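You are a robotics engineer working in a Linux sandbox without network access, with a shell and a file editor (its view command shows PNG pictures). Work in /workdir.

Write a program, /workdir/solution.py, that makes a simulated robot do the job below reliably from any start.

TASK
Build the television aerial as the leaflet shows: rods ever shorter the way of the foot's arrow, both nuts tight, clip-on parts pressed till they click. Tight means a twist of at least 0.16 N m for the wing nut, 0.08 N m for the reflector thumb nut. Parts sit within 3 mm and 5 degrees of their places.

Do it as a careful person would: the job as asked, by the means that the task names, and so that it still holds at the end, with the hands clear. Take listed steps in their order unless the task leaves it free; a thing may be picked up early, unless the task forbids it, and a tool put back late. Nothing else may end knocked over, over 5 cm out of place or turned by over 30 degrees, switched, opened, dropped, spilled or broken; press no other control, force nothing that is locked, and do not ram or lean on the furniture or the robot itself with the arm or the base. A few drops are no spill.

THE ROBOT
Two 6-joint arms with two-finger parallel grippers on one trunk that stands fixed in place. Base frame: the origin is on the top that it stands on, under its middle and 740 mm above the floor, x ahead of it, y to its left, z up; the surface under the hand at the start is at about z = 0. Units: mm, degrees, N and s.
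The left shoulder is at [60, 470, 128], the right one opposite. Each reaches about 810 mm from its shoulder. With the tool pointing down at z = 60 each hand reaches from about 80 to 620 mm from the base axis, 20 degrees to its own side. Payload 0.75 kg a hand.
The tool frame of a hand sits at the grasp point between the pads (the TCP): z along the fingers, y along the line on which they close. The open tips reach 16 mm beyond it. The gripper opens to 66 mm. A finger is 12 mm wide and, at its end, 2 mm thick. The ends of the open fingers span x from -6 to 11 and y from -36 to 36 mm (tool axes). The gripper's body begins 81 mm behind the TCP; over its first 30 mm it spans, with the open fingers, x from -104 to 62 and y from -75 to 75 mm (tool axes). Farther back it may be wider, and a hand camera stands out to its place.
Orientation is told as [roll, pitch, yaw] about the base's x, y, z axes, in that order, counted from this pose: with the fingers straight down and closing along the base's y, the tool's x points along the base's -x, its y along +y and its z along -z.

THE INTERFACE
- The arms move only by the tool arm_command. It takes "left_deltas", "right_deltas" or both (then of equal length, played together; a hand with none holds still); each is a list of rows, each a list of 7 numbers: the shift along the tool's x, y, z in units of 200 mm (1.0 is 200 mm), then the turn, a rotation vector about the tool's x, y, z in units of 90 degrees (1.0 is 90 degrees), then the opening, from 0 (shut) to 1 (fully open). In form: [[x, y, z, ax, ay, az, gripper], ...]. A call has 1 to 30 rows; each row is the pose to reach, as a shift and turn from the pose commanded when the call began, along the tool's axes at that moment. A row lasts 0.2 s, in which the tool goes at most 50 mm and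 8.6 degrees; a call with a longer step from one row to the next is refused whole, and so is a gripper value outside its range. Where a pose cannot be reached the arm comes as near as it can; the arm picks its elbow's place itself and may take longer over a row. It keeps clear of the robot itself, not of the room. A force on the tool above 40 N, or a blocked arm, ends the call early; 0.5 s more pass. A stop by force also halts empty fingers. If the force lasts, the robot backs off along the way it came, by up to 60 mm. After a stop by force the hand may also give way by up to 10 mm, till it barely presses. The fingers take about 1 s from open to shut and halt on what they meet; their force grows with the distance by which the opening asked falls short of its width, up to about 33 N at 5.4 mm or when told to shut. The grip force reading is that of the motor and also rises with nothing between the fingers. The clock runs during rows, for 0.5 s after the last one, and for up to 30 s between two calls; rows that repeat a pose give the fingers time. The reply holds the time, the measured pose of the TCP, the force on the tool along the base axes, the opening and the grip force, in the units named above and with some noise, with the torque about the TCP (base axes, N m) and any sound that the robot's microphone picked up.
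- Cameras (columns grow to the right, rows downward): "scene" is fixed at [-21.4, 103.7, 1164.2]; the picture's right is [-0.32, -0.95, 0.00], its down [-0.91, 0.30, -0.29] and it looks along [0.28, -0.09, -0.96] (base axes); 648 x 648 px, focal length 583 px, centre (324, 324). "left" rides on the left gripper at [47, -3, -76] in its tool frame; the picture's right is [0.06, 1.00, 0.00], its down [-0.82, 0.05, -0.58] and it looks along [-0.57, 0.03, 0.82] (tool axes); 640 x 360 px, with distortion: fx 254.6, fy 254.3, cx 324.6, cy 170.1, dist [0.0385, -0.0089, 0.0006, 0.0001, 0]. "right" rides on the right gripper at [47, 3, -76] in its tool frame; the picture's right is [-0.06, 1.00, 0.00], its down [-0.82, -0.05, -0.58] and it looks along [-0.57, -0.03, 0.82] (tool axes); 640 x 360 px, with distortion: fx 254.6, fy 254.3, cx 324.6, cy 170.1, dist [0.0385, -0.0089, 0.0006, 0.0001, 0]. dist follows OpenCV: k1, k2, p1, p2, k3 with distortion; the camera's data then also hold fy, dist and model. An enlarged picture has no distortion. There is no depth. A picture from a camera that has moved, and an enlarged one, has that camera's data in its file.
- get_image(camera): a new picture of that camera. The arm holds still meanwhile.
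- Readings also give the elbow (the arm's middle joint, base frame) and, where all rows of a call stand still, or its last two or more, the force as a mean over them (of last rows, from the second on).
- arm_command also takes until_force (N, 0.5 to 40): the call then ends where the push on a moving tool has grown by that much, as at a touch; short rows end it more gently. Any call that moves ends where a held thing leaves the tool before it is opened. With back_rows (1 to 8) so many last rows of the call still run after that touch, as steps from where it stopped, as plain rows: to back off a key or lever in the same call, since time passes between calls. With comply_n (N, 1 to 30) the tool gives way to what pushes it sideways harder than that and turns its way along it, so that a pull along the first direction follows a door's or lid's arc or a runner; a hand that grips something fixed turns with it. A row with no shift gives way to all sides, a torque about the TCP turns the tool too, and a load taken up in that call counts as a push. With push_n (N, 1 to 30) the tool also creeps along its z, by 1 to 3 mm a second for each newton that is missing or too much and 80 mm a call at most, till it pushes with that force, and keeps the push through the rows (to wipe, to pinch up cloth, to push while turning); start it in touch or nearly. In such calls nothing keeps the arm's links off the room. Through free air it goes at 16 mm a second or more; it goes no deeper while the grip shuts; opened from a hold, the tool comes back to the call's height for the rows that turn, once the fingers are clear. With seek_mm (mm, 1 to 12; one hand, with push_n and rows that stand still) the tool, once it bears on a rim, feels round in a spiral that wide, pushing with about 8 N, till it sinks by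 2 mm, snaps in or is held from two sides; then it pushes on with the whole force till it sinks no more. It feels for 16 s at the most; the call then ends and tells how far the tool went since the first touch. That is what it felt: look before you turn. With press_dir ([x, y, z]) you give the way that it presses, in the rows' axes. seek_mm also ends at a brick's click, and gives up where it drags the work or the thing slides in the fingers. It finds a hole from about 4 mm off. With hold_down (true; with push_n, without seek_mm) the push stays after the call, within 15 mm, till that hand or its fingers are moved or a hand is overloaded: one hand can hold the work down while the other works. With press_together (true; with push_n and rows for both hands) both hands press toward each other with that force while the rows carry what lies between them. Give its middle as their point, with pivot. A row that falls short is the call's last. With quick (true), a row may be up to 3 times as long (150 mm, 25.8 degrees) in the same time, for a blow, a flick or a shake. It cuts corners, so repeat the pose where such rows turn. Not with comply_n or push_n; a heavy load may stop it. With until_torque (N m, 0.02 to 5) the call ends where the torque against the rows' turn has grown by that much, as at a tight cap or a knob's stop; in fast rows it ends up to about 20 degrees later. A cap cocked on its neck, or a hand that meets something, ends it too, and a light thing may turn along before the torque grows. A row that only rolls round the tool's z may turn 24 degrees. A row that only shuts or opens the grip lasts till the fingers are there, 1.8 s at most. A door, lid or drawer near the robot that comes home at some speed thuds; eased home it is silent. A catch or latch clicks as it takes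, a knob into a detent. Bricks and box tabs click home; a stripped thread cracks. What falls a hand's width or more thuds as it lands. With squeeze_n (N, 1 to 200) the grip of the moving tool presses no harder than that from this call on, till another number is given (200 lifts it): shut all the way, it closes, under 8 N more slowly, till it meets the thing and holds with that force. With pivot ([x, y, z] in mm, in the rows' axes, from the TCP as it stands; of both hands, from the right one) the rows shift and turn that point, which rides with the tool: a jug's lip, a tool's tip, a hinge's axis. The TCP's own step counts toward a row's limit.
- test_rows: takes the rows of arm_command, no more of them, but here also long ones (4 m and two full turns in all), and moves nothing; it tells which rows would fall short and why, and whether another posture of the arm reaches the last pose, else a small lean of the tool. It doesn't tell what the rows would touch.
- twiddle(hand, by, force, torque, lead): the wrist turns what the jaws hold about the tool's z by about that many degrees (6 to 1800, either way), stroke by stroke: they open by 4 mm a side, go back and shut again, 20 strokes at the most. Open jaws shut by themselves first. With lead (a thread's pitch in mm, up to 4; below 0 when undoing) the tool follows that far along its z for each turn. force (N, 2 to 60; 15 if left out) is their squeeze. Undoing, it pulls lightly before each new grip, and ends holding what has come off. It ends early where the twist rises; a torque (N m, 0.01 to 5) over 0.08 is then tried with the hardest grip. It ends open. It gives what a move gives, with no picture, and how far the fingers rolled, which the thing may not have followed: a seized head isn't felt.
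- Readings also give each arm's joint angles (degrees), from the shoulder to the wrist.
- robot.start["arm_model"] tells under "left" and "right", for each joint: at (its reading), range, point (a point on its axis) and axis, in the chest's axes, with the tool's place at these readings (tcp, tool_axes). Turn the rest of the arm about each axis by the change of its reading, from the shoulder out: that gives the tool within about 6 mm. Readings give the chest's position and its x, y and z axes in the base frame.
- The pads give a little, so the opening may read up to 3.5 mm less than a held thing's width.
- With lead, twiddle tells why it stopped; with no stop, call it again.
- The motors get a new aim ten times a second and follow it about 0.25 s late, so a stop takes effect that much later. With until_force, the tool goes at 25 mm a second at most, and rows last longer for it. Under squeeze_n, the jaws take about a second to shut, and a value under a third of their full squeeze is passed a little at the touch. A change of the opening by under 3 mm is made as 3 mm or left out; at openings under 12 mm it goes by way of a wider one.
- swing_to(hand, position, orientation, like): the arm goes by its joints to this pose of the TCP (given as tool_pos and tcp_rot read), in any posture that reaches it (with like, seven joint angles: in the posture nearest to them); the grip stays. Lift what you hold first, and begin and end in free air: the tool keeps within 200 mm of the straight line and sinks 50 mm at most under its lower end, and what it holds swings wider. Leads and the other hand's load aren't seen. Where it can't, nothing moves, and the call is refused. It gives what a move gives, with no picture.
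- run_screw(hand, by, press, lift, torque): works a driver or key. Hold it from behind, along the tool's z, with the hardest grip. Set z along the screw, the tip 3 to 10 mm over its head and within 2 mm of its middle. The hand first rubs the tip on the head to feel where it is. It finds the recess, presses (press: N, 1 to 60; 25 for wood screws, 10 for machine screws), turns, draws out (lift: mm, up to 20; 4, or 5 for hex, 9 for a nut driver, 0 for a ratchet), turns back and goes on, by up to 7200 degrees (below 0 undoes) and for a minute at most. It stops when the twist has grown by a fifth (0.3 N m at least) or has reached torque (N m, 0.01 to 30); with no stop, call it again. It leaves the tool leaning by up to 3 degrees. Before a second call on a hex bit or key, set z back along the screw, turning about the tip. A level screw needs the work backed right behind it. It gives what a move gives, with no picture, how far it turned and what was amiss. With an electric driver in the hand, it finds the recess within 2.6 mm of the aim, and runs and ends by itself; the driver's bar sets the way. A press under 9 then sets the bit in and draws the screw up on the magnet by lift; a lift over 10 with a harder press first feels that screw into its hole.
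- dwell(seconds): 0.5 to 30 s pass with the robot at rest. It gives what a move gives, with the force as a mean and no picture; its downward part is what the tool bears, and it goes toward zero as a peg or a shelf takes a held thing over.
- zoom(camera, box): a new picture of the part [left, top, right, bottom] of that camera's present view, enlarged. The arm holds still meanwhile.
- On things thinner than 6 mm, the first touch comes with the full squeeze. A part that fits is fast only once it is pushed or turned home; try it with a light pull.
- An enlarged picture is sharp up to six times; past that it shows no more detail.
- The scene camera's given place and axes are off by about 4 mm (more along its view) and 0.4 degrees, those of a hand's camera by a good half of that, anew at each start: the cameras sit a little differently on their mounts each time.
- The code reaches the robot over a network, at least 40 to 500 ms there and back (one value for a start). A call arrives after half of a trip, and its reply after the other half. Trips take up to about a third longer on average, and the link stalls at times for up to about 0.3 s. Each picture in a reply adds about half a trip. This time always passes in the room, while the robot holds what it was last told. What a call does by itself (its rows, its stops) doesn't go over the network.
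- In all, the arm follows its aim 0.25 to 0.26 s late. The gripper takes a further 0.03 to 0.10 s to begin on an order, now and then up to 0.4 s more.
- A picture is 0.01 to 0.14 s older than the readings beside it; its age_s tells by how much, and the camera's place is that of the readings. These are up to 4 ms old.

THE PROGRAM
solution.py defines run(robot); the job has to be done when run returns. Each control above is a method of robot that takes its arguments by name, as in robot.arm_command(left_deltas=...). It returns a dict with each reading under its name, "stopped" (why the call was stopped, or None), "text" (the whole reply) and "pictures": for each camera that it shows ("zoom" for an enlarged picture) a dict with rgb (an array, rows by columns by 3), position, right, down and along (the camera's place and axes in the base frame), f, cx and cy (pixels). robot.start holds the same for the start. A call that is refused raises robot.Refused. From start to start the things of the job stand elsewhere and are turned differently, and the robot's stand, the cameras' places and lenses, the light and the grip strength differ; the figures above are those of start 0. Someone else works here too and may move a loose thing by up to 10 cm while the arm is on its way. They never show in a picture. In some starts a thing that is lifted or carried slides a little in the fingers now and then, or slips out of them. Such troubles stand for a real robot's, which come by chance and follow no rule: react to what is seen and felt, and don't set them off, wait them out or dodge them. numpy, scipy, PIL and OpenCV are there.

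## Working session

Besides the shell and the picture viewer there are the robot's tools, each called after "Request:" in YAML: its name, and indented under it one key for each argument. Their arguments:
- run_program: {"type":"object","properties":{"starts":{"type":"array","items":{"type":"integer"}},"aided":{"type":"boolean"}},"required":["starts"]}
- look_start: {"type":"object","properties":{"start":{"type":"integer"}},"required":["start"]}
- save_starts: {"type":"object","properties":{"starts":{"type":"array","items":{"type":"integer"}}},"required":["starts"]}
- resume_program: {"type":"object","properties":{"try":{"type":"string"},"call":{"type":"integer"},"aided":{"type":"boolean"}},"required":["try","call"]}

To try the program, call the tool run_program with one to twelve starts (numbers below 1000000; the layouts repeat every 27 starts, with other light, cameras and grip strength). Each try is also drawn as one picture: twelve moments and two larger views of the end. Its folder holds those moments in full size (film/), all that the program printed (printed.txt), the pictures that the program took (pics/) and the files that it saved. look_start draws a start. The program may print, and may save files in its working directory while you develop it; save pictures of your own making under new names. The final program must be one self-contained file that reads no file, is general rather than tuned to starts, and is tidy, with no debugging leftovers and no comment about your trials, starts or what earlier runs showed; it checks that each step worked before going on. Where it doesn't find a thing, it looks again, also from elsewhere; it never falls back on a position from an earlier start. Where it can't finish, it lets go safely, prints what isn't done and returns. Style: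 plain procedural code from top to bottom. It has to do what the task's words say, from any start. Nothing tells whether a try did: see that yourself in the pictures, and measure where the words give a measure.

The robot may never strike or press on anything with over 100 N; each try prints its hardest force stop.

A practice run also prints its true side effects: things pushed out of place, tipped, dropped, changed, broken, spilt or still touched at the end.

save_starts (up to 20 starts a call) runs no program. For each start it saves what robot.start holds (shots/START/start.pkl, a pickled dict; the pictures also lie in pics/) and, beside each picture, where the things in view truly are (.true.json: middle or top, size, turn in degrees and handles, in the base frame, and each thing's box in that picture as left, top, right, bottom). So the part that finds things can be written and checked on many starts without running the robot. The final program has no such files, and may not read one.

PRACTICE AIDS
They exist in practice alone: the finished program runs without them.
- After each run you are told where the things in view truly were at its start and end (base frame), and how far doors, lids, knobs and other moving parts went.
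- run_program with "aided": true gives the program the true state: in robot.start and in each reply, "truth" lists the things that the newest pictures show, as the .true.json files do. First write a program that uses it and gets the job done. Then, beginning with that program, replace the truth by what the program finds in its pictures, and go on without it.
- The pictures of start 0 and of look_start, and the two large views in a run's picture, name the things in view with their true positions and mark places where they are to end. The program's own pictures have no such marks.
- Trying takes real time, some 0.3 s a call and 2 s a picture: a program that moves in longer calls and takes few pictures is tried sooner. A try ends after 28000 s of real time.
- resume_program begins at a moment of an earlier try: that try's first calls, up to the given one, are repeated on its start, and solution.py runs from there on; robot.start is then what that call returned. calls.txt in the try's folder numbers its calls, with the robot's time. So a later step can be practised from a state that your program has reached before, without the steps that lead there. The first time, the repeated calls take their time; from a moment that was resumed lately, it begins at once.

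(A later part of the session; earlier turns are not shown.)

```bash
cd /workdir; cat src/88_handle.py src/89_fasten.py
```

```text
# ---------------------------------------------------------------- taking, putting down and fitting

def pad_point(hand):
    return apply(ARM[hand]["T"], PAD)


def grips(hand):
    """Whether the fingers are as far apart as the part is wide."""
    return -4.5 < ARM[hand]["width"] - ARM[hand]["hold"]["width"] < 3


def check_grip(hand):
    if not grips(hand):
        raise Trouble(f"the {ARM[hand]['held']} is not in the fingers")


def pick_up(name, stop):
    hold, body, opening = stop["hold"], WORLD[name], stop["opening"]
    hand, before = hold["hand"], body["T"]
    arm, above = ARM[hand], drawn_back(before @ hold["T"])
    wide = FULL_WIDTH if hand_fits(hand, above, FULL_WIDTH, standing() + fixtures(), 8) else opening
    set_fingers(hand, min(wide, arm["opening"]))
    travel(hand, above)
    set_fingers(hand, wide)
    body.pop("seat", None)
    observe(part_views(hand_camera(hand), body), name, search=4)
    if body["matched"] < 0.55 or gap(before, body["T"])[0] > 10:
        body["T"] = before
        raise Trouble(f"the {name} does not lie as it did")
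    body["T"] = like_before(name, body["T"], before)
    set_fingers(hand, opening)
    arm.update(taken=dict(stop, T=body["T"]), hold=hold, among=opening)
    tool = body["T"] @ hold["T"]
    settle(hand, tool @ pose(-16 * EZ), (2.0, 1.5, 4.0))
    if np.abs(settle(hand, tool, (1.5, 1.5, 1.1), free=False)).max() > 2.8:
        raise Trouble(f"the fingers do not get to the {name}")
    set_fingers(hand, 0)
    arm.update(held=name, grip=inv(hold["T"]))
    body.pop("group", None)
    check_grip(hand)
    move(hand, shifted(tool, stop["out"]), 4.0)
    check_grip(hand)
    camera = hand_camera(hand)
    observe([hand_view(camera, pad_point(hand), size) for size in (60, 220)], search=3)


def farthest_move(hand, shift, pace):
    """Shifts the hand by as much of this as it can reach."""
    ends = [shifted(ARM[hand]["T"], share * shift) for share in np.linspace(1, 0, 9)]
    move(hand, next((T for T in ends if joint_room(joints_for(hand, T)) > -2), ends[-1]), pace)


def let_go(hand, opening):
    """Opens the fingers and draws the hand back along them."""
    arm = ARM[hand]
    arm["held"] = None
    set_fingers(hand, opening, squeeze_n=200)
    arm["among"] = None
    ends = [arm["T"] @ pose(-back * EZ) for back in (45, 35, 28)]
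    end = next((T for T in ends if hand_fits(hand, T, opening, standing() + fixtures(), 4)), drawn_back(arm["T"]))
    farthest_move(hand, end[:3, 3] - arm["T"][:3, 3], 5.0)


def put_down(hand, stop):
    arm, name = ARM[hand], ARM[hand]["held"]
    tool = stop["T"] @ stop["hold"]["T"]
    tool = shifted(tool, EZ * (lowest(body_at(stop["T"], SHAPES[name])) - lowest(body_at(tool @ arm["grip"], SHAPES[name]))))
    travel(hand, shifted(tool, stop["out"]))
    check_grip(hand)
    move(hand, shifted(tool, -1.5 * EZ), 2.5, free=False)
    WORLD[name]["T"] = stop["T"]
    let_go(hand, stop["opening"])


def fetch(name, fitting, waiting=()):
    """Takes the part, by way of the bench if need be, till it can be brought where it is to go. Gives the stop there.

    Parts that are in its way are put aside first; the waiting ones are those that it is itself in the way of."""
    for _ in range(9):
        locate(name)
        blocking = in_the_way(name, waiting) if len(waiting) < 3 else []
        if blocking:
            put_aside(blocking[0], (*waiting, name))
            continue
        leg = plan(name, fitting)
        if leg is None:
            raise Trouble(f"there is no way to take the {name}")
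        SHUNNED[name] += [leg["index"] - leg["index"] % len(LEANS) + (leg["index"] + k) % len(LEANS) for k in (-1, 0, 1)]
        pick_up(name, leg["from"])
        if leg["last"]:
            return leg["to"]
        put_down(leg["to"]["hold"]["hand"], leg["to"])
        del SHUNNED[name][-3:]
    raise Trouble(f"the {name} does not come to lie as it should")


def put_aside(name, waiting=()):
    stop = fetch(name, False, waiting)
    put_down(stop["hold"]["hand"], stop)
    del SHUNNED[name][-3:]
    locate(name)


def empty_hand(hand):
    """After trouble: puts back what is still held, and takes the fingers out from among things."""
    arm, name = ARM[hand], ARM[hand]["held"]
    if name and grips(hand) and not posture_is_free(hand, arm["q"], 4):
        farthest_move(hand, 35 * EZ, 4.0)
    if name and grips(hand):
        put_down(hand, arm["taken"])
    elif name or arm["among"]:
        let_go(hand, max(arm["among"], arm["width"] + 4))
        if name:
            WORLD[name]["T"] = laid_down(WORLD[name]["T"], SHAPES[name], middle(WORLD[name]) + EZ)


def over_place(hand, turn, height):
    """The tool's pose that has the held part so high over its place."""
    arm = ARM[hand]
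    return place_of(arm["held"], turn) @ pose(height * EZ) @ inv(arm["grip"])


def offset(name, turn):
    """Where the part is, as seen from its place."""
    return inv(place_of(name, turn)) @ WORLD[name]["T"]


def beside_place(hand, turn):
    """A pose of the tool a little over and beside the place, from which its camera sees where the part is to go."""
    arm, name = ARM[hand], ARM[hand]["held"]
    parent, _, _, entry = STEPS[name]
    aim, points = apply(place_of(name), entry * EZ), apply(WORLD[parent]["T"], SHAPES[parent]["probes"])
    points = points[np.argsort(np.linalg.norm(points - aim, axis=1))[:120:2]]
    over, obstacles, options = over_place(hand, turn, entry + 14), standing() + fixtures(), []
    for mm, angle in [(0, 0), *itertools.product((14, 26), range(0, 360, 45))]:
        T = shifted(over, mm * rot(EZ, angle) @ EX)
        load = [body_at(T @ arm["grip"], SHAPES[name])]
        if hand_fits(hand, T, arm["width"], obstacles, 7, 9) and clearance(load, obstacles, 7) >= 7:
            options.append((seen_share(hand, T, arm["width"], points, load + [WORLD[n] for n in FITTED]) - mm / 250, T))
    return max(options, key=lambda option: option[0], default=(0, over))[1]


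def take_aim(hand, turn):
    """Measures with both cameras how the held part stands to its place, and brings it over that."""
    name = ARM[hand]["held"]
    entry = STEPS[name][3]
    for _ in range(3):
        before = ARM[hand]["grip"]
        observe(close_views((apply(place_of(name), entry * EZ) + apply(WORLD[name]["T"], (entry - 14) * EZ)) / 2), search=5)
        if WORLD[name]["matched"] > 0.6 and max(gap(before, ARM[hand]["grip"])) < 2.5:
            break
    else:
        raise Trouble(f"the {name} is not to be made out in the fingers")
    settle(hand, over_place(hand, turn, entry + 9), (1.5, 1.5, 4))
    check_grip(hand)


def bring_to_place(hand, turn):
    name = ARM[hand]["held"]
    parent, _, _, entry = STEPS[name]
    travel(hand, beside_place(hand, turn))
    check_grip(hand)
    seated = over_place(hand, turn, 0)
    coming = finger_bodies(seated, FULL_WIDTH) + [body_at(seated, PALM), body_at(place_of(name, turn), SHAPES[name])]
    station(OTHER[hand], apply(place_of(name), entry * EZ), [WORLD[name], WORLD[parent]], coming)


def lower_into_place(hand, turn, enough):
    """Lowers the part gently till it is no more than so high over its place, lifting it a little where it catches."""
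    name, caught, aside = ARM[hand]["held"], 0, np.zeros(3)
    height = entry = STEPS[name][3]
    take_aim(hand, turn)
    while caught < 16:
        move(hand, shifted(over_place(hand, turn, max(height - 7, enough - 6)), aside), 1.5, free=False)
        check_grip(hand)
        reached = offset(name, turn)[2, 3]
        if reached < enough:
            return
        if reached > height - 2.5:
            caught += 1
            aside = 0.1 * caught * rot(EZ, 137.5 * caught) @ EX
            if caught % 3 == 0 and reached > entry - 4:
                move(hand, over_place(hand, turn, entry + 14), 4.0)
                move(hand, beside_place(hand, turn), 4.0)
                take_aim(hand, turn)
            else:
                move(hand, shifted(over_place(hand, turn, reached + 4), aside), 3.0)
                if caught % 3 == 0:
                    observe(close_views(apply(place_of(name), entry * EZ)), search=3)
        height = min(reached, height)
    raise Trouble(f"the {name} does not go into its place")


# ---------------------------------------------------------------- pressing home and screwing down

CLICKING = ("mast", "dipole", "balun", "lid", "cap", *RODS)
# For each nut: how high the fingertips stay over its seat, how far they open to turn back, and the thread's pitch.
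NUTS = {"wing nut": (3.0, 46, 0.8), "thumb nut": (6.5, 23, 0.7)}


def bearing(hand, newtons):
    """What to add to the joints' command so that the fingertips bear straight down with that force."""
    poses = pose_for(hand, ARM[hand]["q"] + np.vstack([np.zeros(6), np.eye(6)]))
    heights = poses[:, 2] @ np.r_[PAD, 1]
    return newtons * (heights[0] - heights[1:]) * np.degrees(np.degrees(0.001)) / STIFFNESS


def clicked():
    return "snap" in RIG["heard"] or "click" in RIG["heard"]


def press(hand, most):
    """Bears down ever harder, till there is a click or the force is reached, and eases off again."""
    arm = ARM[hand]
    touching = command_for(hand, arm["q"], np.tanh(30 * bearing(hand, 1)))
    for newtons in range(6, most + 1, 4):
        if not clicked():
            play(hand, [touching + bearing(hand, newtons + rise) for rise in (-2, 0, 0)])
    arm["goal"] = arm["q"]
    play(hand, list(np.linspace(arm["sent"], command_for(hand, arm["q"]), 4)[1:]))


def swivelled(hand, q, degrees, point):
    """The posture with the hand rolled clockwise, in which the wrist keeps a point of the tool where it is at q."""
    rolled = q + np.eye(6)[5] * SIDE[hand] * degrees
    at = pose_for(hand, np.vstack([q, rolled, rolled + np.eye(6)[3:5]]))[:, :3] @ np.r_[point, 1]
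    rolled[3:5] += np.linalg.lstsq((at[2:] - at[1]).T, at[0] - at[1])[0]
    return rolled


def swivel(hand, degrees, point):
    """Rolls the hand about a point between its pads; shoulder and elbow stay as they are."""
    arm = ARM[hand]
    postures = [swivelled(hand, arm["goal"], angle, point) for angle in np.linspace(0, degrees, int(abs(degrees) / 16) + 2)[1:]]
    ahead, arm["goal"] = arm["sent"] - arm["goal"], postures[-1]
    play(hand, [q + ahead for q in postures], quick=True)


def turning_holds(name, stroke):
    """Hands and poses of the tool over the nut's place from which a whole stroke is free, the best first."""
    height, opening, _ = NUTS[name]
    place, obstacles = place_of(name), standing(name) + fixtures()
    wings = np.degrees(rotvec(inv(place) @ WORLD[name]["T"])[2])
    yaws = range(0, 360, 15) if name in ROUND else wings + np.array([0, 180, -12, 12, 168, 192])
    leans = [(0, 0), *itertools.product(range(4, 25 if name in ROUND else 9, 4), range(0, 360, 30))]
    holds = np.array([pose(height * EZ, rot(rot(EZ, azimuth) @ EX, lean) @ rot(EZ, yaw) @ FINGERS_DOWN) @ pose(-PAD)
                      for lean, azimuth in leans for yaw in yaws])
    rolls = pose(PAD) @ joint_turn(2, np.linspace(0, stroke, 7)) @ pose(-PAD)
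    strokes = holds[:, None] @ rolls
    slant = np.degrees(np.arccos(-holds[:, 2, 2])) + 100 * np.abs(strokes[:, :, 2, 1]).max(1)
    options = []
    for hand in HANDS:
        qs = joints_for(hand, place @ strokes)
        room = np.minimum(joint_room(qs).min(1), joint_room(joints_for(hand, drawn_back(place @ holds))))
        for i in np.flatnonzero((room > 0.5) & (np.abs(qs[:, -1, 5] - qs[:, 0, 5]) < stroke + 30)):
            options.append((slant[i] + np.maximum(12 - room[i], 0) + np.linalg.norm(pad_point(hand) - place[:3, 3]) / 15, hand, i))
    for _, hand, i in sorted(options):
        if all(hand_fits(hand, place @ T, opening, obstacles, 1.0, 3) for T in strokes[i, [0, 6, 3, 1, 5, 2, 4]]):
            yield hand, holds[i]


def reach_nut(name, stroke):
    """Brings a hand's open fingers round the nut, while the other hand watches."""
    opening = NUTS[name][1]
    for hand, hold in itertools.islice(turning_holds(name, stroke), 8):
        set_fingers(hand, min(opening, ARM[hand]["opening"]))
        if try_travel(hand, drawn_back(place_of(name) @ hold), 100):
            aim, tool = middle(WORLD[name]), place_of(name) @ hold
            set_fingers(hand, opening)
            ARM[hand]["among"] = opening
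            station(OTHER[hand], aim, [WORLD[name], WORLD["boom"]], finger_bodies(tool, FULL_WIDTH) + [body_at(tool, TURNING_PALM)])
            observe(close_views(aim), search=4)
            settle(hand, place_of(name) @ hold, (2, 2, 1.5))
            return hand
    raise Trouble(f"no hand can turn the {name}")


def seat_height(name):
    return WORLD[name]["seat"][2, 3] - STEPS[name][1][2]


def turn_nut(name, degrees, stroke, pace, squeeze, firm):
    """Turns a nut stroke by stroke, by so many degrees or till the twist is firm in two grips running.

    Gives the twist in N m that it has borne twice at the end."""
    hand, point, angle, twists = reach_nut(name, stroke), PAD - 4 * EZ, 0, [0, 0]
    arm, body, (_, opening, pitch) = ARM[hand], WORLD[name], NUTS[name]
    while degrees > 0 and min(twists[-2:]) < firm:
        if angle == stroke or twists[-1] >= firm:
            set_fingers(hand, opening, squeeze_n=200)
        if angle == stroke:
            swivel(hand, -stroke, point)
            angle = 0
        if arm["opening"] > 0:
            settle(hand, pose_for(hand, arm["goal"]), (2.5, 2.5, 1.7))
            set_fingers(hand, 0, squeeze_n=squeeze)
        if arm["width"] < 8:
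            break
        step = min(pace if twists[-1] < firm else 12, stroke - angle)
        swivel(hand, step, point)
        angle, degrees = angle + step, degrees - step
        twists.append(-arm["torque"] @ arm["T"][:3, 2])
        height = max(seat_height(name) - pitch * step / 360, 0)
        body["seat"] = pose(STEPS[name][1] + height * EZ, body["seat"][:3, :3] @ rot(EZ, -step))
    let_go(hand, opening)
    return sorted(twists[-6:])[-2]


def nut_seat(name, views):
    """At which height, and with its wings which way, the views bear the nut out best."""
    body, place, results = WORLD[name], place_of(name), []
    for yaw, height in itertools.product(range(0, 1 if name in ROUND else 180, 15), (0, 2.5, 5)):
        body["T"] = place @ pose(height * EZ, rot(EZ, yaw))
        fit(views, [body], [body], [tie(None, body, 1.2, (2, 2, 8))], WORLD.values(), rounds=(8, 4), most=120)
        results.append((body["matched"], body["T"]))
    return max(results, key=lambda result: result[0])[1]


def measure_seat(name):
    """Measures how a part that has been put on stands to its place."""
    body, parent = WORLD[name], WORLD[STEPS[name][0]]
    views = close_views(apply(place_of(name), STEPS[name][3] * EZ))
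    body["T"] = parent["T"] @ body["seat"]
    if name in NUTS:
        observe(views, name, search=3)
        body["T"] = nut_seat(name, views)
        body["seat"] = inv(parent["T"]) @ body["T"]
    observe(views, name, search=3)
    body["seat"] = inv(parent["T"]) @ body["T"]
    return inv(place_of(name)) @ like_before(name, body["T"], place_of(name))


def check_seat(name, highest):
    """Gives how high a part sits over its place. If that is too high, or it is askew or gone, it counts as loose again."""
    error, body = measure_seat(name), WORLD[name]
    askew = np.degrees(np.linalg.norm(rotvec(error)[:2 if STEPS[name][2] < 180 else 3]))
    if body["matched"] > 0.55 and np.hypot(*error[:2, 3]) < 2.4 and error[2, 3] < highest and askew < 4 + 50 / body["shape"]["radius"]:
        return error[2, 3]
    FITTED.remove(name)
    if body["matched"] <= 0.55:
        WORLD[name] = body_at(laid_down(body["T"], body["shape"], middle(body) + EZ), body["shape"])
    raise Trouble(f"the {name} does not sit in its place")


def tighten(name):
    """The thumb nut is run down in long, light strokes that lean past the reflector, and then made tight in short ones."""
    entry, height = STEPS[name][3], seat_height(name)
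    if name == "wing nut":
        tight = turn_nut(name, 3600, 180, 45, 200, 0.36) > 0.3
    else:
        if height > 0.7:
            turn_nut(name, 360 * (height + 0.3) / NUTS[name][2], 80, 80, 12, np.inf)
            height = check_seat(name, entry + 1)
        tight = height < 1.0 and turn_nut(name, 600, 24, 12, 200, 0.2) > 0.14
    if check_seat(name, entry + 1) > 1.0 or not tight:
        raise Trouble(f"the {name} is not tight")


def press_home(hand, turn):
    """Lowers a clip-on part and presses till it clicks; without a click it is lifted and set on anew."""
    name = ARM[hand]["held"]
    for most in (30, 34, 34):
        lower_into_place(hand, turn, 4.0)
        press(hand, most)
        if clicked():
            return
        observe(close_views(apply(place_of(name), STEPS[name][3] * EZ)), search=3)
        move(hand, over_place(hand, turn, STEPS[name][3] + 14), 3.0)
        move(hand, beside_place(hand, turn), 4.0)
    raise Trouble(f"the {name} does not click")


def fit_part(name):
    stop = fetch(name, True)
    hand, entry = stop["hold"]["hand"], STEPS[name][3]
    turn = round(np.degrees(rotvec(inv(place_of(name)) @ stop["T"])[2]) / 30) * 30
    bring_to_place(hand, turn)
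    RIG["heard"] = ""
    if name in CLICKING:
        press_home(hand, turn)
    else:
        lower_into_place(hand, turn, entry - 1.1 if name in NUTS else 4.0)
    height = offset(name, turn)[2, 3] if name in NUTS else 0
    FITTED.append(name)
    WORLD[name].update(seat=pose(STEPS[name][1] + height * EZ, rot(EZ, turn if name in ("boom", "wing nut") else 0)), group="aerial")
    let_go(hand, stop["opening"])
    check_seat(name, entry + 1 if name in NUTS else 2.0)
```

```bash
cd /workdir; cat src/20_parts.py src/80_plan.py
```

```text
# ---------------------------------------------------------------- the kit (x: the way of the arrow, z: up)

RODS = {"red": (200, -55), "orange": (188, 44), "yellow": (176, 84),
        "green": (164, 124), "blue": (152, 164), "white": (140, 202)}  # length, place on the boom
STUD_AT, DIPOLE_AT = -170, -120


def channel(x, width, leg, web, colour, gap=None):
    """An upturned U that straddles the boom; z = 0 is where it lies on the boom."""
    inner, outer = (gap or P('ch_in', 15.6)) / 2, width / 2
    return [block(x, width, (0, web), colour)] + mirrored(lambda s: [prism(
        [(s * inner, 0), (s * outer, 0), (s * outer, -leg), (s * (inner + P('ch_cw', 1.5)), -leg),
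         (s * inner, P('ch_ch', 1.5) - leg)], 0, *span(x), colour)])


def walls(x, y, wall, z, colour):
    return mirrored(lambda s: [block(sorted((s * x / 2, s * (x / 2 - wall))), y, z, colour),
                               block(x - 2 * wall, sorted((s * y / 2, s * (y / 2 - wall))), z, colour)])


def rod_pieces(colour):
    half, height = RODS[colour][0] / 2, P('rod_z', 7.5)
    return channel(14, P('rod_w', 21.6), P('rod_leg', 12.0), P('rod_top', 13.0), colour) + [
        tube((0, -half, height), (0, half, height), P('rod_d', 5.0), "metal", sides=12)]


def foot_pieces():
    top, outer, inner = P('foot_t', 10.0), P('sock_o', 30.6), P('sock_i', 22.6)
    arrow = [(P('ar0', 50.0), -4), (P('ar1', 80.0), -4), (P('ar1', 80.0), -P('ar2', 11.0)), (P('ar3', 100.0), 0),
             (P('ar1', 80.0), P('ar2', 11.0)), (P('ar1', 80.0), 4), (P('ar0', 50.0), 4)]
    across = P('sock_c', 26.6)
    return [block(240, 110, (0, top), "dark"), mark([(x, y, top) for x, y in arrow], EZ)] + mirrored(
        lambda s: [block(sorted((s * inner / 2, s * outer / 2)), across, (top, 40), "black"),
                   block(across, sorted((s * inner / 2, s * outer / 2)), (top, 40), "black")])


def mast_pieces():
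    low, seat, rim = P('mast_low', 92.0), P('mast_seat', 96.0), P('mast_rim', 102.0)
    width, inner = P('mast_w', 21.6), P('mast_in', 15.6)
    return [block(20, 20, (0, low), "metal"), block(64, width, (low, seat), "black"),
            post(0, seat, 119, P('bolt_d', 4.6), "metal", sides=12), post(0, 119, 121, 4, "metal", sides=12)] + mirrored(
        lambda s: [block(64, sorted((s * inner / 2, s * width / 2)), (seat, rim), "black")])


def boom_pieces():
    pegs = [P('p0', -120.0), P('p1', -55.0), P('p2', 44.0), P('p3', 84.0), P('p4', 124.0), P('p5', 164.0), P('p6', 202.0)]
    return [block(420, 15, (-15, 0), "metal"), hole(0, 0, P('boom_hole', 6.0)), hole(0, -15, P('boom_hole', 6.0), -1),
            post(P('stud', -170.0), 0, P('stud_h', 9.5), P('stud_d', 3.6), "metal", sides=10)] + [
        post(x, 0, P('peg_h', 2.2), P('peg_d', 3.6), "metal", sides=10) for x in pegs]


def clamp_pieces():
    web = P('cl_web', 3.0)
    return channel(30, P('cl_w', 21.6), P('cl_leg', 8.0), web, "metal") + [
        hole(0, web, P('cl_hole', 6.0)), hole(0, 0, P('cl_hole', 6.0), -1)]


def wing_nut_pieces():
    wing = [(P('w0x', 6.0), P('w0z', 2.0)), (P('w1x', 17.0), P('w1z', 9.0)), (P('w2x', 18.0), P('w2z', 17.0)),
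            (P('w3x', 11.0), P('w3z', 17.0)), (P('w4x', 5.0), P('w4z', 9.0))]
    hub = P('hub_h', 9.0)
    return [post(0, 0, hub, P('hub_d', 13.6), "metal"), hole(0, hub, P('w_hole', 5.4)), hole(0, 0, P('w_hole', 5.4), -1)] + mirrored(
        lambda s: [prism([(s * x, z) for x, z in wing], 1, *span(P('wing_t', 3.0)), "metal")])


def reflector_pieces():
    back, web, width = P('rf_back', -40.0), P('rf_web', 3.0), P('rf_w', 21.6)
    bars = (P('rf_z0', 15.0), P('rf_z1', 48.0), P('rf_z2', 80.0))
    x = P('rf_x', -34.0)
    return channel((back, P('rf_front', 10.0)), width, P('rf_leg', 11.0), web, "black") + [
        block((P('rf_p0', -40.0), P('rf_p1', -28.0)), P('rf_pw', 14.0), (web, P('rf_top', 89.0)), "black"),
        hole(0, web, P('rf_hole', 4.8))] + [
        tube((x, -125, z), (x, 125, z), P('rf_d', 6.0), "metal", sides=12) for z in bars]


def thumb_nut_pieces():
    collar = P('th_c', 4.0)
    return [post(0, 0, collar, P('th_cd', 11.0), "brass"), post(0, collar, P('th_h', 14.0), P('th_d', 15.7), "brass"),
            hole(0, P('th_h', 14.0), P('th_hole', 4.4)), hole(0, 0, P('th_hole', 4.4), -1)]


def dipole_pieces():
    floor, rim, z, x, reach = P('dp_floor', 6.0), P('dp_rim', 24.0), P('dp_z', 11.0), P('dp_x', 11.0), P('dp_r', 102.0)
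    bend = [(x * np.cos(a), reach + x * np.sin(a), z) for a in np.radians([0, 45, 90, 135, 180])]
    path = [(x, 22, z)] + bend + [(-x, 22, z)]
    loop = mirrored(lambda s: [tube(np.multiply(p, (1, s, 1)), np.multiply(q, (1, s, 1)), P('dp_d', 6.0), "metal", sides=10,
                                    caps=False) for p, q in zip(path, path[1:])])
    return (channel(P('dp_l', 30.0), P('dp_w', 21.6), P('dp_leg', 12.0), P('dp_web', 3.0), "black")
            + [block(38, 44, (P('dp_web', 3.0), floor), "black")] + walls(38, 44, P('dp_wall', 3.0), (floor, rim), "black") + loop)


def balun_pieces():
    board, nut, neck = P('bl_t', 1.6), P('bl_hex', 12.0), P('bl_neck', 27.0)
    hexagon = [(P('bl_hd', 6.4) * np.cos(a), P('bl_hd', 6.4) * np.sin(a)) for a in np.radians(np.arange(6) * 60)]
    return [block(P('bl_x', 31.0), P('bl_y', 37.0), (0, board), "board"), prism(hexagon, 2, board, nut, "mixed"),
            post(0, nut, neck, P('bl_d', 9.4), "brass"), post(0, neck, P('bl_top', 31.0), P('bl_d', 9.4), "brass", end=P('bl_e', 4.0))] + mirrored(
        lambda s: [block(P('bl_cx', 12.0), sorted((s * P('bl_c0', 9.5), s * P('bl_c1', 15.0))), (board, P('bl_cz', 5.6)), "mixed")])


def lid_pieces():
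    top, skirt = P('ld_top', 3.0), P('ld_skirt', 7.0)
    x, y = P('ld_x', 43.0), P('ld_y', 49.0)
    return [block(x, y, (0, top), "grey"), hole(0, top, P('ld_hole', 10.4)), hole(0, 0, P('ld_hole', 10.4), -1)] + walls(
        x, y, 2, (-skirt, 0), "grey")


def cap_pieces():
    d, h = P('cap_d', 16.0), P('cap_h', 15.0)
    return [post(0, 0, h, d, "red"), post(0, h, P('cap_top', 17.0), d, "red", end=P('cap_e', 12.0)), hole(0, 0, P('cap_hole', 10.0), -1)]


def finger_pieces(s, sections):
    """One finger, with y = 0 at its pad, from its cross-sections (z, x from, x to, y from, y to)."""
    rings = [[(x0, s * y0, z), (x1, s * y0, z), (x1, s * y1, z), (x0, s * y1, z)] for z, x0, x1, y0, y1 in sections]
    return [loft(a, b, "black") for a, b in zip(rings, rings[1:])]


FINGER_AS_SEEN = [(16, -1.4, 8.7, -0.4, 0.2), (-30, -14.9, 18.2, 2.7, 19.7), (-50, -29, 30, 5.5, 26), (-81, -25, 25, 7, 27)]
FINGER_HULL = [(16.3, -2, 9.3, -0.2, 1.2), (-50, -29.5, 30.5, 3, 27), (-81, -27, 27, 4, 28)]


def board_pieces():
    top, w = P('rest_top', 20.0), P('rest_w', 14.0)
    rests = [((P('rk0', 240.0), P('rk1', 445.0)), P('rky', 45.0)), ((P('dr0', -338.0), P('dr1', -302.0)), P('dry', 20.0)),
             ((P('rr0', -423.0), P('rr1', -367.0)), P('dry', 20.0))]
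    x, y, a, b, c, h = P('mh_x', -255.0), P('mh_y', -112.0), P('mh_a', 11.0), P('mh_b', 17.0), P('mh_c', 9.0), P('mh_h', 18.0)
    holder = mirrored(lambda s: [block(sorted((x + s * a, x + s * b)), (y - c, y + c), (8, h), "wood"),
                                 block((x - c, x + c), sorted((y + s * a, y + s * b)), (8, h), "wood")])
    return [block(P('bd_x', 900.0), P('bd_y', 340.0), (0, 8), "mat")] + holder + [
        block(along, (at - w / 2, at + w / 2), (8, top), "wood") for along, at in rests]


def leaflet_pieces():
    """The card on its stand; it faces -y."""
    return [prism([(0, 6), (153, 260), (153, 0), (0, 0)], 0, -210, 210, "white")]


def tray_pieces():
    return [block(P('tr_x', 170.0), P('tr_y', 340.0), (0, 8), "mat")]


PIECES = {"board": board_pieces, "tray": tray_pieces, "leaflet": leaflet_pieces, "foot": foot_pieces, "mast": mast_pieces,
          "boom": boom_pieces, "clamp": clamp_pieces,
          "wing nut": wing_nut_pieces, "reflector": reflector_pieces, "thumb nut": thumb_nut_pieces,
          "dipole": dipole_pieces, "balun": balun_pieces, "lid": lid_pieces, "cap": cap_pieces}
SHAPES = {name: make_shape(pieces(), 2.0 if name in ("board", "tray", "leaflet") else 0.7) for name, pieces in PIECES.items()}
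SHAPES.update({colour: make_shape(rod_pieces(colour)) for colour in RODS})

# The leaflet's steps in order. For each part: what it goes on, its place there, the turn after which it fits again,
# and how far over its place it first meets what it goes on.
STEPS = {"mast": ("foot", (0, 0, 14), 180, 26), "boom": ("mast", (0, 0, 111), 360, 25),
         "clamp": ("boom", (0, 0, 0), 180, 10), "wing nut": ("boom", (0, 0, 3), 30, 7),
         "reflector": ("boom", (STUD_AT, 0, 0), 360, 12), "thumb nut": ("boom", (STUD_AT, 0, 3.7), 30, 5.6),
         "dipole": ("boom", (DIPOLE_AT, 0, 0), 180, 12), "balun": ("dipole", (0, 0, 7), 180, 17),
         "lid": ("dipole", (0, 0, 24), 180, 14), "cap": ("dipole", (0, 0, 26.4), 30, 11.6),
         **{colour: ("boom", (x, 0, 0), 180, 12) for colour, (_, x) in RODS.items()}}
ROUND = ("thumb nut", "cap")


# ---------------------------------------------------------------- planning how a part is taken, turned and brought

FITTED = ["foot"]   # what has been built so far; each of its parts knows its "seat" on the one under it
LEANS = np.arange(0, 360, 10)
ALL_ROUND = [rot(EZ, angle) @ EX for angle in range(0, 180, 30)]
# A pinch: the point between the pads, the way they close, the width there, how far the tips reach past the point,
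# and the most that the hand may lean when the part is fitted in this hold.
PINCHES = {"mast": [((0, 0, 60), EX, 20, 6, 60), ((0, 0, 45), EX, 20, 6, 60), ((0, 0, 60), EY, 20, 6, -1),
                    ((0, 0, 97), EY, 22, 4, 30)],
           "boom": [((0, 0, -4.5), EY, 15, 3.5, 30)] + [((x, 0, -7.5), EZ, 15, 4, 95) for x in (-75, 64)],
           "clamp": [((0, 0, -2), EY, 22, 3.5, 30), ((0, 0, -1), EX, 30, 3, -1)]
           + [((0, y, z), EX, 30, 2, -1) for y in (-9, 9) for z in (-4.5, 0)] + [((x, 0, -1), EY, 22, 2, -1) for x in (-9, 9)],
           "wing nut": [((0, 0, 5.5), EY, 13.8, 3.5, 0), ((0, 0, 7), EY, 13.8, 1.5, -1)]
           + [((0, 0, 12.5), rot(EZ, roll) @ EX, 35.5, bite, -1) for roll in (-16, -8, 0, 8, 16) for bite in (3.3, 4.4, 5.5)]
           + [((0, 0, z), EX, 35.5, 1.5, -1) for z in (9, 12.5)],
           "reflector": [((-34, 0, 78), EX, 12, 8, 20), ((-34, 0, 63), EY, 14.6, 4, 60), ((-10, 0, -3), EY, 22, 4, 40)],
           "thumb nut": [((0, 0, z), axis, 16.1, bite, most) for axis in ALL_ROUND for z, bite, most in ((9.5, 3, 30), (7.5, 1.5, -1))],
           "dipole": [((0, 0, 17), EX, 38, 6, 30), ((0, 0, 19.5), EY, 44, 3, -1), ((0, 0, -6), EY, 21.9, 3, -1)],
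           "balun": [((0, 0, z), axis, 9.4, bite, most) for axis in ALL_ROUND for z, bite, most in ((22, 4, 30), (18, 2.5, -1))],
           "lid": [((0, 0, z), axis, width, bite, most) for axis, width in ((EX, 43.1), (EY, 49.1))
                   for z, bite, most in ((-1, 3, 30), (0.5, 2, -1), (-4.5, 2, -1))],
           "cap": [((0, 0, z), axis, 16, bite, most) for axis in ALL_ROUND for z, bite, most in ((9.5, 4, 30), (7, 2.5, -1))],
           **{colour: [((0, 0, 6.5), EX, 14, 4.5, 20)] + [((x, 0, z), EY, 21.9, 2.5, -1) for x in (-5, 5) for z in (-5.5, -4.2, -2.5)]
              for colour in RODS}}
# The ways in which a part may be put down, and by how many degrees it may be off them when it is let go.
RESTS = {"mast": ([ON_SIDE, ON_SIDE.T], 0), "boom": ([UPRIGHT], 0), "clamp": ([UPRIGHT, ON_SIDE, ON_SIDE.T], 10),
         "wing nut": ([UPRIGHT] + [ON_SIDE @ rot(EZ, roll) for roll in (-12, 12)], 20),
         "reflector": ([UPRIGHT], 0), "thumb nut": ([UPRIGHT, ON_SIDE], 10), "dipole": ([UPRIGHT, ON_END, ON_END.T], 0),
         "balun": ([UPRIGHT], 40), "lid": ([UPRIGHT, ON_SIDE, ON_END], 0), "cap": ([UPRIGHT, ON_SIDE], 20),
         **{colour: ([UPRIGHT, ON_END, ON_END.T], 10) for colour in RODS}}
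HOLDS = {}                                # name -> all the ways to hold that part
SHUNNED = {name: [] for name in STEPS}    # name -> the holds that have been tried on it without getting it anywhere


def place_of(name, turn=0):
    parent, place = STEPS[name][:2]
    return (WORLD[parent]["T"] if parent in FITTED else place_of(parent)) @ pose(place, rot(EZ, turn))


def places_of(name):
    return [place_of(name, turn) for turn in range(0, 360, STEPS[name][2])]


def planned(name):
    return body_at(place_of(name), SHAPES[name])


def stand_off(tool):
    """How far back along its fingers a hand begins and ends a grasp: less up on the aerial, where the arms are stretched."""
    return np.where(tool[..., 2, 3] > 120, 22.0, 45.0)


def drawn_back(tool, share=1.0):
    out = tool.copy()
    out[..., :3, 3] -= share * stand_off(tool)[..., None] * tool[..., :3, 2]
    return out


def holds_of(name):
    """Every pinch at every lean and either way round, for each hand; "T" is the tool's pose in the part's frame."""
    if name not in HOLDS:
        part, holds = [body_at(np.eye(4), SHAPES[name])], []
        for (point, axis, width, bite, most), sign, lean in itertools.product(PINCHES[name], (1, -1), LEANS):
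            along = rot(axis, lean) @ (EY if axis[2] else -EZ)
            T = frame(point, sign * axis, along) @ pose(bite * EZ - PAD)
            clear = all(clearance(finger_bodies(T @ pose(-back * EZ), width + 5), part, 1) >= 1 for back in (0, 8, 20))
            tips = np.array([T @ (x, s * (width / 2 + 3), PAD[2] + 0.3, 1) for x in (-2, 9.3) for s in (1, -1)])
            holds.append({"T": T, "tips": tips, "width": width, "bite": bite,
                          "clear": clear and clearance([body_at(T, PALM)], part, 4) >= 4,
                          "fits": -along[2] >= np.cos(np.radians(max(most, 0) + 1)) and most >= 0})
        HOLDS[name] = [dict(hold, hand=hand) for hand in HANDS for hold in holds]
    return HOLDS[name]


def reach_costs(name, poses, rise=20):
    """For each pose of the part and each hold, how awkward that is; infinite out of reach or too near the bench."""
    holds = holds_of(name)
    costs = np.full((len(poses), len(holds)), np.inf)
    for hand in HANDS:
        index = np.array([i for i, hold in enumerate(holds) if hold["clear"] and hold["hand"] == hand])
        tools = poses[:, None] @ np.array([holds[i]["T"] for i in index])
        rows, columns = np.nonzero(tools[..., 2, 2] < 0.1)
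        tools = tools[rows, columns]
        room = joint_room(joints_for(hand, np.array([tools, drawn_back(tools), shifted(tools, rise * EZ)]))).min(0)
        palm = (tools[:, 2, :3] @ PALM["corners"].T).min(1) + tools[:, 2, 3]
        tips = (np.array([holds[i]["tips"] for i in index])[columns] @ poses[rows, :3].transpose(0, 2, 1)).reshape(-1, 3)
        tip = (tips[:, 2] - support_height(tips)).reshape(len(rows), -1).min(1) if len(rows) else 0
        cost = (1.2 * np.arccos(np.minimum(-tools[:, 2, 2], 1)) + 0.15 * np.maximum(12 - room, 0)
                + 0.1 * np.maximum(25 - palm, 0) + 1.5 * np.abs(tools[:, 2, 1]))
        good = (room > 0.5) & (palm > 9) & (tip > 0.6)
        costs[rows[good], index[columns[good]]] = cost[good]
    return costs


def finger_room(name, T, hold, obstacles):
    """How far each finger can stand off the part at T while the hand comes and goes; None if it cannot."""
    hand, tool, part = hold["hand"], T @ hold["T"], [body_at(T, SHAPES[name])]
    if hand_fits(hand, tool, hold["width"], obstacles, 0.6, 5):
        for room in (6, 4, 2.5):
            width = hold["width"] + 2 * room
            if (all(hand_fits(hand, drawn_back(tool, share), width, obstacles, 0.6 + 4 * share, 5) for share in (0, 0.2, 0.4, 0.7, 1))
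                    and clearance(finger_bodies(tool, width), part, 1) >= 1):
                return room
    return None


def way_out(name, T, hold, obstacles):
    """The shift that takes the held part from T into free air: straight up, or else up and back along the fingers."""
    hand, tool = hold["hand"], T @ hold["T"]
    under = [WORLD["board"], WORLD["tray"]] + [WORLD[n] for n in FITTED if clearance([body_at(T, SHAPES[name])], [WORLD[n]], 2) < 2]
    above = [body for body in obstacles if not any(body is other for other in under)]
    for shift, things in ((40 * EZ, above), (22 * EZ - 35 * tool[:3, 2], obstacles), (6 * EZ - 50 * tool[:3, 2], obstacles)):
        end = shifted(tool, shift)
        load = [body_at(shifted(T, shift), SHAPES[name])]
        if (all(clearance([body_at(shifted(T, share * shift), SHAPES[name])], things, 0) > -0.7 for share in np.linspace(0.1, 0.9, 9))
                and clearance(load, obstacles + link_bodies(hand, joints_for(hand, end)), 4) >= 4
                and all(hand_fits(hand, shifted(tool, share * shift), hold["width"], obstacles, 3 * share, 5) for share in (0.3, 0.6, 1))):
            return shift
    return None


def stop_at(name, T, hold, obstacles, fitting=False):
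    """How the hand takes or leaves the part at T in this hold, and what that adds to the cost; None if it cannot."""
    room = finger_room(name, T, hold, obstacles)
    out = room and (EZ if fitting else way_out(name, T, hold, obstacles))
    if out is None or not guard_allows(hold["hand"], T @ hold["T"], stand_off(T @ hold["T"])):
        return None
    return {"T": T, "hold": hold, "opening": hold["width"] + 2 * room, "out": out,
            "cost": {6: 0, 4: 0.3, 2.5: 1}[room] + 0.5 * (1 - unit(out)[2])}


def awkwardness(name, obstacles):
    """The cost of the easiest way to take the part as it lies; infinite if there is none."""
    T, best = WORLD[name]["T"], np.inf
    costs = reach_costs(name, T[None])[0]
    for i in np.argsort(costs):
        if costs[i] < best - 0.1 and (stop := stop_at(name, T, holds_of(name)[i], obstacles)):
            best = min(best, costs[i] + stop["cost"])
    return best


def loose_near(body, reach, *but):
    """The loose parts within reach of the body, the nearest first."""
    gaps = {name: clearance([WORLD[name]], [body], reach) for name in STEPS if name in WORLD and name not in [*FITTED, *but]}
    return sorted((name for name in gaps if gaps[name] < reach), key=gaps.get)


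def in_the_way(name, waiting):
    """The loose parts that had better go before this one is taken."""
    near, now = loose_near(WORLD[name], 70, name, *waiting), awkwardness(name, standing(name) + fixtures())
    enough = max(awkwardness(name, standing(name, *near) + fixtures()) + 1, 2) if near and now > 2 else now
    if now <= enough:
        return []
    for other in near[::-1]:
        fewer = [n for n in near if n != other]
        near = fewer if awkwardness(name, standing(name, *fewer) + fixtures()) <= enough else near
    return sorted(near, key=lambda other: awkwardness(other, standing(other) + fixtures()))


def shut_in_by(name):
    """The later parts that would be hard to get at once this one is fitted."""
    others = []
    for other in loose_near(planned(name), 170, name):
        then = awkwardness(other, standing(name, other) + fixtures() + [planned(name)])
        if then > 1.5 and then > awkwardness(other, standing(other) + fixtures()) + 0.3:
            others.append(other)
    return others


def free_spots(name, avoided):
    """Spots of the bench with much room round them: some for both hands and some on each side."""
    grid = np.array([(x, y, 0.0) for x in range(110, 481, 15) for y in range(-510, 511, 15)])
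    ring = 22 * np.array([rot(EZ, angle) @ EX for angle in range(0, 360, 45)])
    heights = support_height((grid[:, None] + ring).reshape(-1, 3)).reshape(len(grid), -1)
    grid[:, 2] = heights[:, 0]
    points = np.vstack([apply(b["T"], b["shape"]["probes"]) for b in standing(name) + robot_stands() + avoided])
    points = points[(points[:, 2] > 10) & (points[:, 2] < 250)]
    room = np.minimum(cKDTree(points[:, :2]).query(grid[:, :2])[0], 130) * (np.ptp(heights, axis=1) < 1)
    reach = np.array([np.linalg.norm((grid - SHOULDER[hand])[:, :2], axis=1) for hand in HANDS])
    spots = []
    for worth in (room - np.maximum(reach.max(0) - 490, 0), *(room - 0.4 * np.abs(r - 380) for r in reach)):
        for _ in range(3):
            spots.append(grid[np.argmax(worth)])
            worth[np.linalg.norm(grid - spots[-1], axis=1) < 60] = -np.inf
    return spots


def bench_poses(name, avoided=()):
    """Poses in which the part can be put down on free spots; one way is that in which it lies now."""
    shape, rests, now, poses = SHAPES[name], RESTS[name][0], WORLD[name]["T"][:3, :3], []
    rests = rests + [now] * all(rest[2] @ now[2] < 0.97 for rest in rests)
    for spot, rest, yaw in itertools.product(free_spots(name, list(avoided)), rests, range(0, 360, 30)):
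        R = rot(EZ, yaw) @ rest
        T = pose(spot - R @ (shape["centre"] if name != "reflector" else [-15, 0, 0]), R)
        T[2, 3] += spot[2] - lowest(body_at(T, shape))
        poses.append(T)
    return poses


def lies_free(name, T, obstacles):
    """Whether the part can be put down at T, clear of all else and on one level."""
    points = apply(T, SHAPES[name]["probes"])
    low = points[points[:, 2] < points[:, 2].min() + 12]
    return (np.ptp(support_height(low)) < 1 and clearance([body_at(shifted(T, 2 * EZ), SHAPES[name])], obstacles, 1) >= 1
            and clearance([body_at(shifted(T, 12 * EZ), SHAPES[name])], obstacles, 10) >= 10)


def best_legs(costs, first_goal, slack):
    """The cheapest way from pose 0 to a goal, as legs (from pose, hold, to pose, hold that the hand stands as there)."""
    to_go = np.where(np.arange(len(costs)) >= first_goal, 0.0, np.inf)
    holds, rounds = np.arange(costs.shape[1]), []
    for _ in range(4):
        options = costs + to_go[:, None]
        options[0] = np.inf
        ends, value, stands = options.argmin(0), options.min(0), holds.copy()
        on_bench = options[:first_goal].argmin(0), options[:first_goal].min(0)
        for steps in range(-slack // 10, slack // 10 + 1):
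            other = holds - holds % len(LEANS) + (holds + steps) % len(LEANS)
            better = on_bench[1][other] + 0.25 * steps ** 2 < value
            ends[better], stands[better] = on_bench[0][other][better], other[better]
            value[better] = on_bench[1][other][better] + 0.25 * steps ** 2
        totals = costs[:first_goal] + value
        to_go = np.r_[totals.min(1) + 3, to_go[first_goal:]]
        rounds.append((totals.argmin(1), ends, stands))
    legs, at = [], 0
    while np.isfinite(to_go[0]) and at < first_goal:
        best, ends, stands = rounds.pop()
        legs.append((at, best[at], ends[best[at]], stands[best[at]]))
        at = legs[-1][2]
    return legs


def first_leg(name, goals, fitting):
    """The first leg of the best way to bring the part to one of the goals, by way of the bench if need be; or None."""
    holds, obstacles = holds_of(name), standing(name) + fixtures()
    for direct in (True, False):
        poses = np.array([WORLD[name]["T"], *([] if direct else bench_poses(name)), *goals])
        costs, first_goal, stops = reach_costs(name, poses), len(poses) - len(goals), {}
        np.add.at(costs[0], SHUNNED[name], 0.7)
        if fitting:
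            costs[first_goal:] = np.where([hold["fits"] for hold in holds],
                                          2 * reach_costs(name, poses[first_goal:], STEPS[name][3] + 14), np.inf)
        while legs := best_legs(costs, first_goal, RESTS[name][1]):
            unchecked = [stop for leg in legs for stop in (leg[:2], leg[2:]) if stop not in stops]
            if not unchecked:
                return {"name": name, "index": legs[0][1], "from": stops[legs[0][:2]], "to": stops[legs[0][2:]], "last": len(legs) == 1}
            for at, hold in dict.fromkeys(unchecked):
                at_place = fitting and at >= first_goal
                if at > 0 and not at_place and not lies_free(name, poses[at], obstacles):
                    costs[at] = np.inf
                    break
                stop = stops[at, hold] = stop_at(name, poses[at], holds[hold], obstacles, at_place)
                costs[at, hold] += stop["cost"] if stop else np.inf
    return None


def plan(name, fitting):
    """The first leg of the way to the part's place, or else to a spot well out of the way; or None."""
    if not fitting:
        return first_leg(name, bench_poses(name, [WORLD[name], *(planned(n) for n in STEPS if n not in FITTED)]), False)
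    leg = first_leg(name, places_of(name), True)
    if leg is None and name == "boom" and "seat" not in WORLD[name]:
        # A boom on its side may have to be laid on the mast the wrong way round, to be taken from above there.
        return first_leg(name, [place_of(name, 180)], True)
    return leg
```

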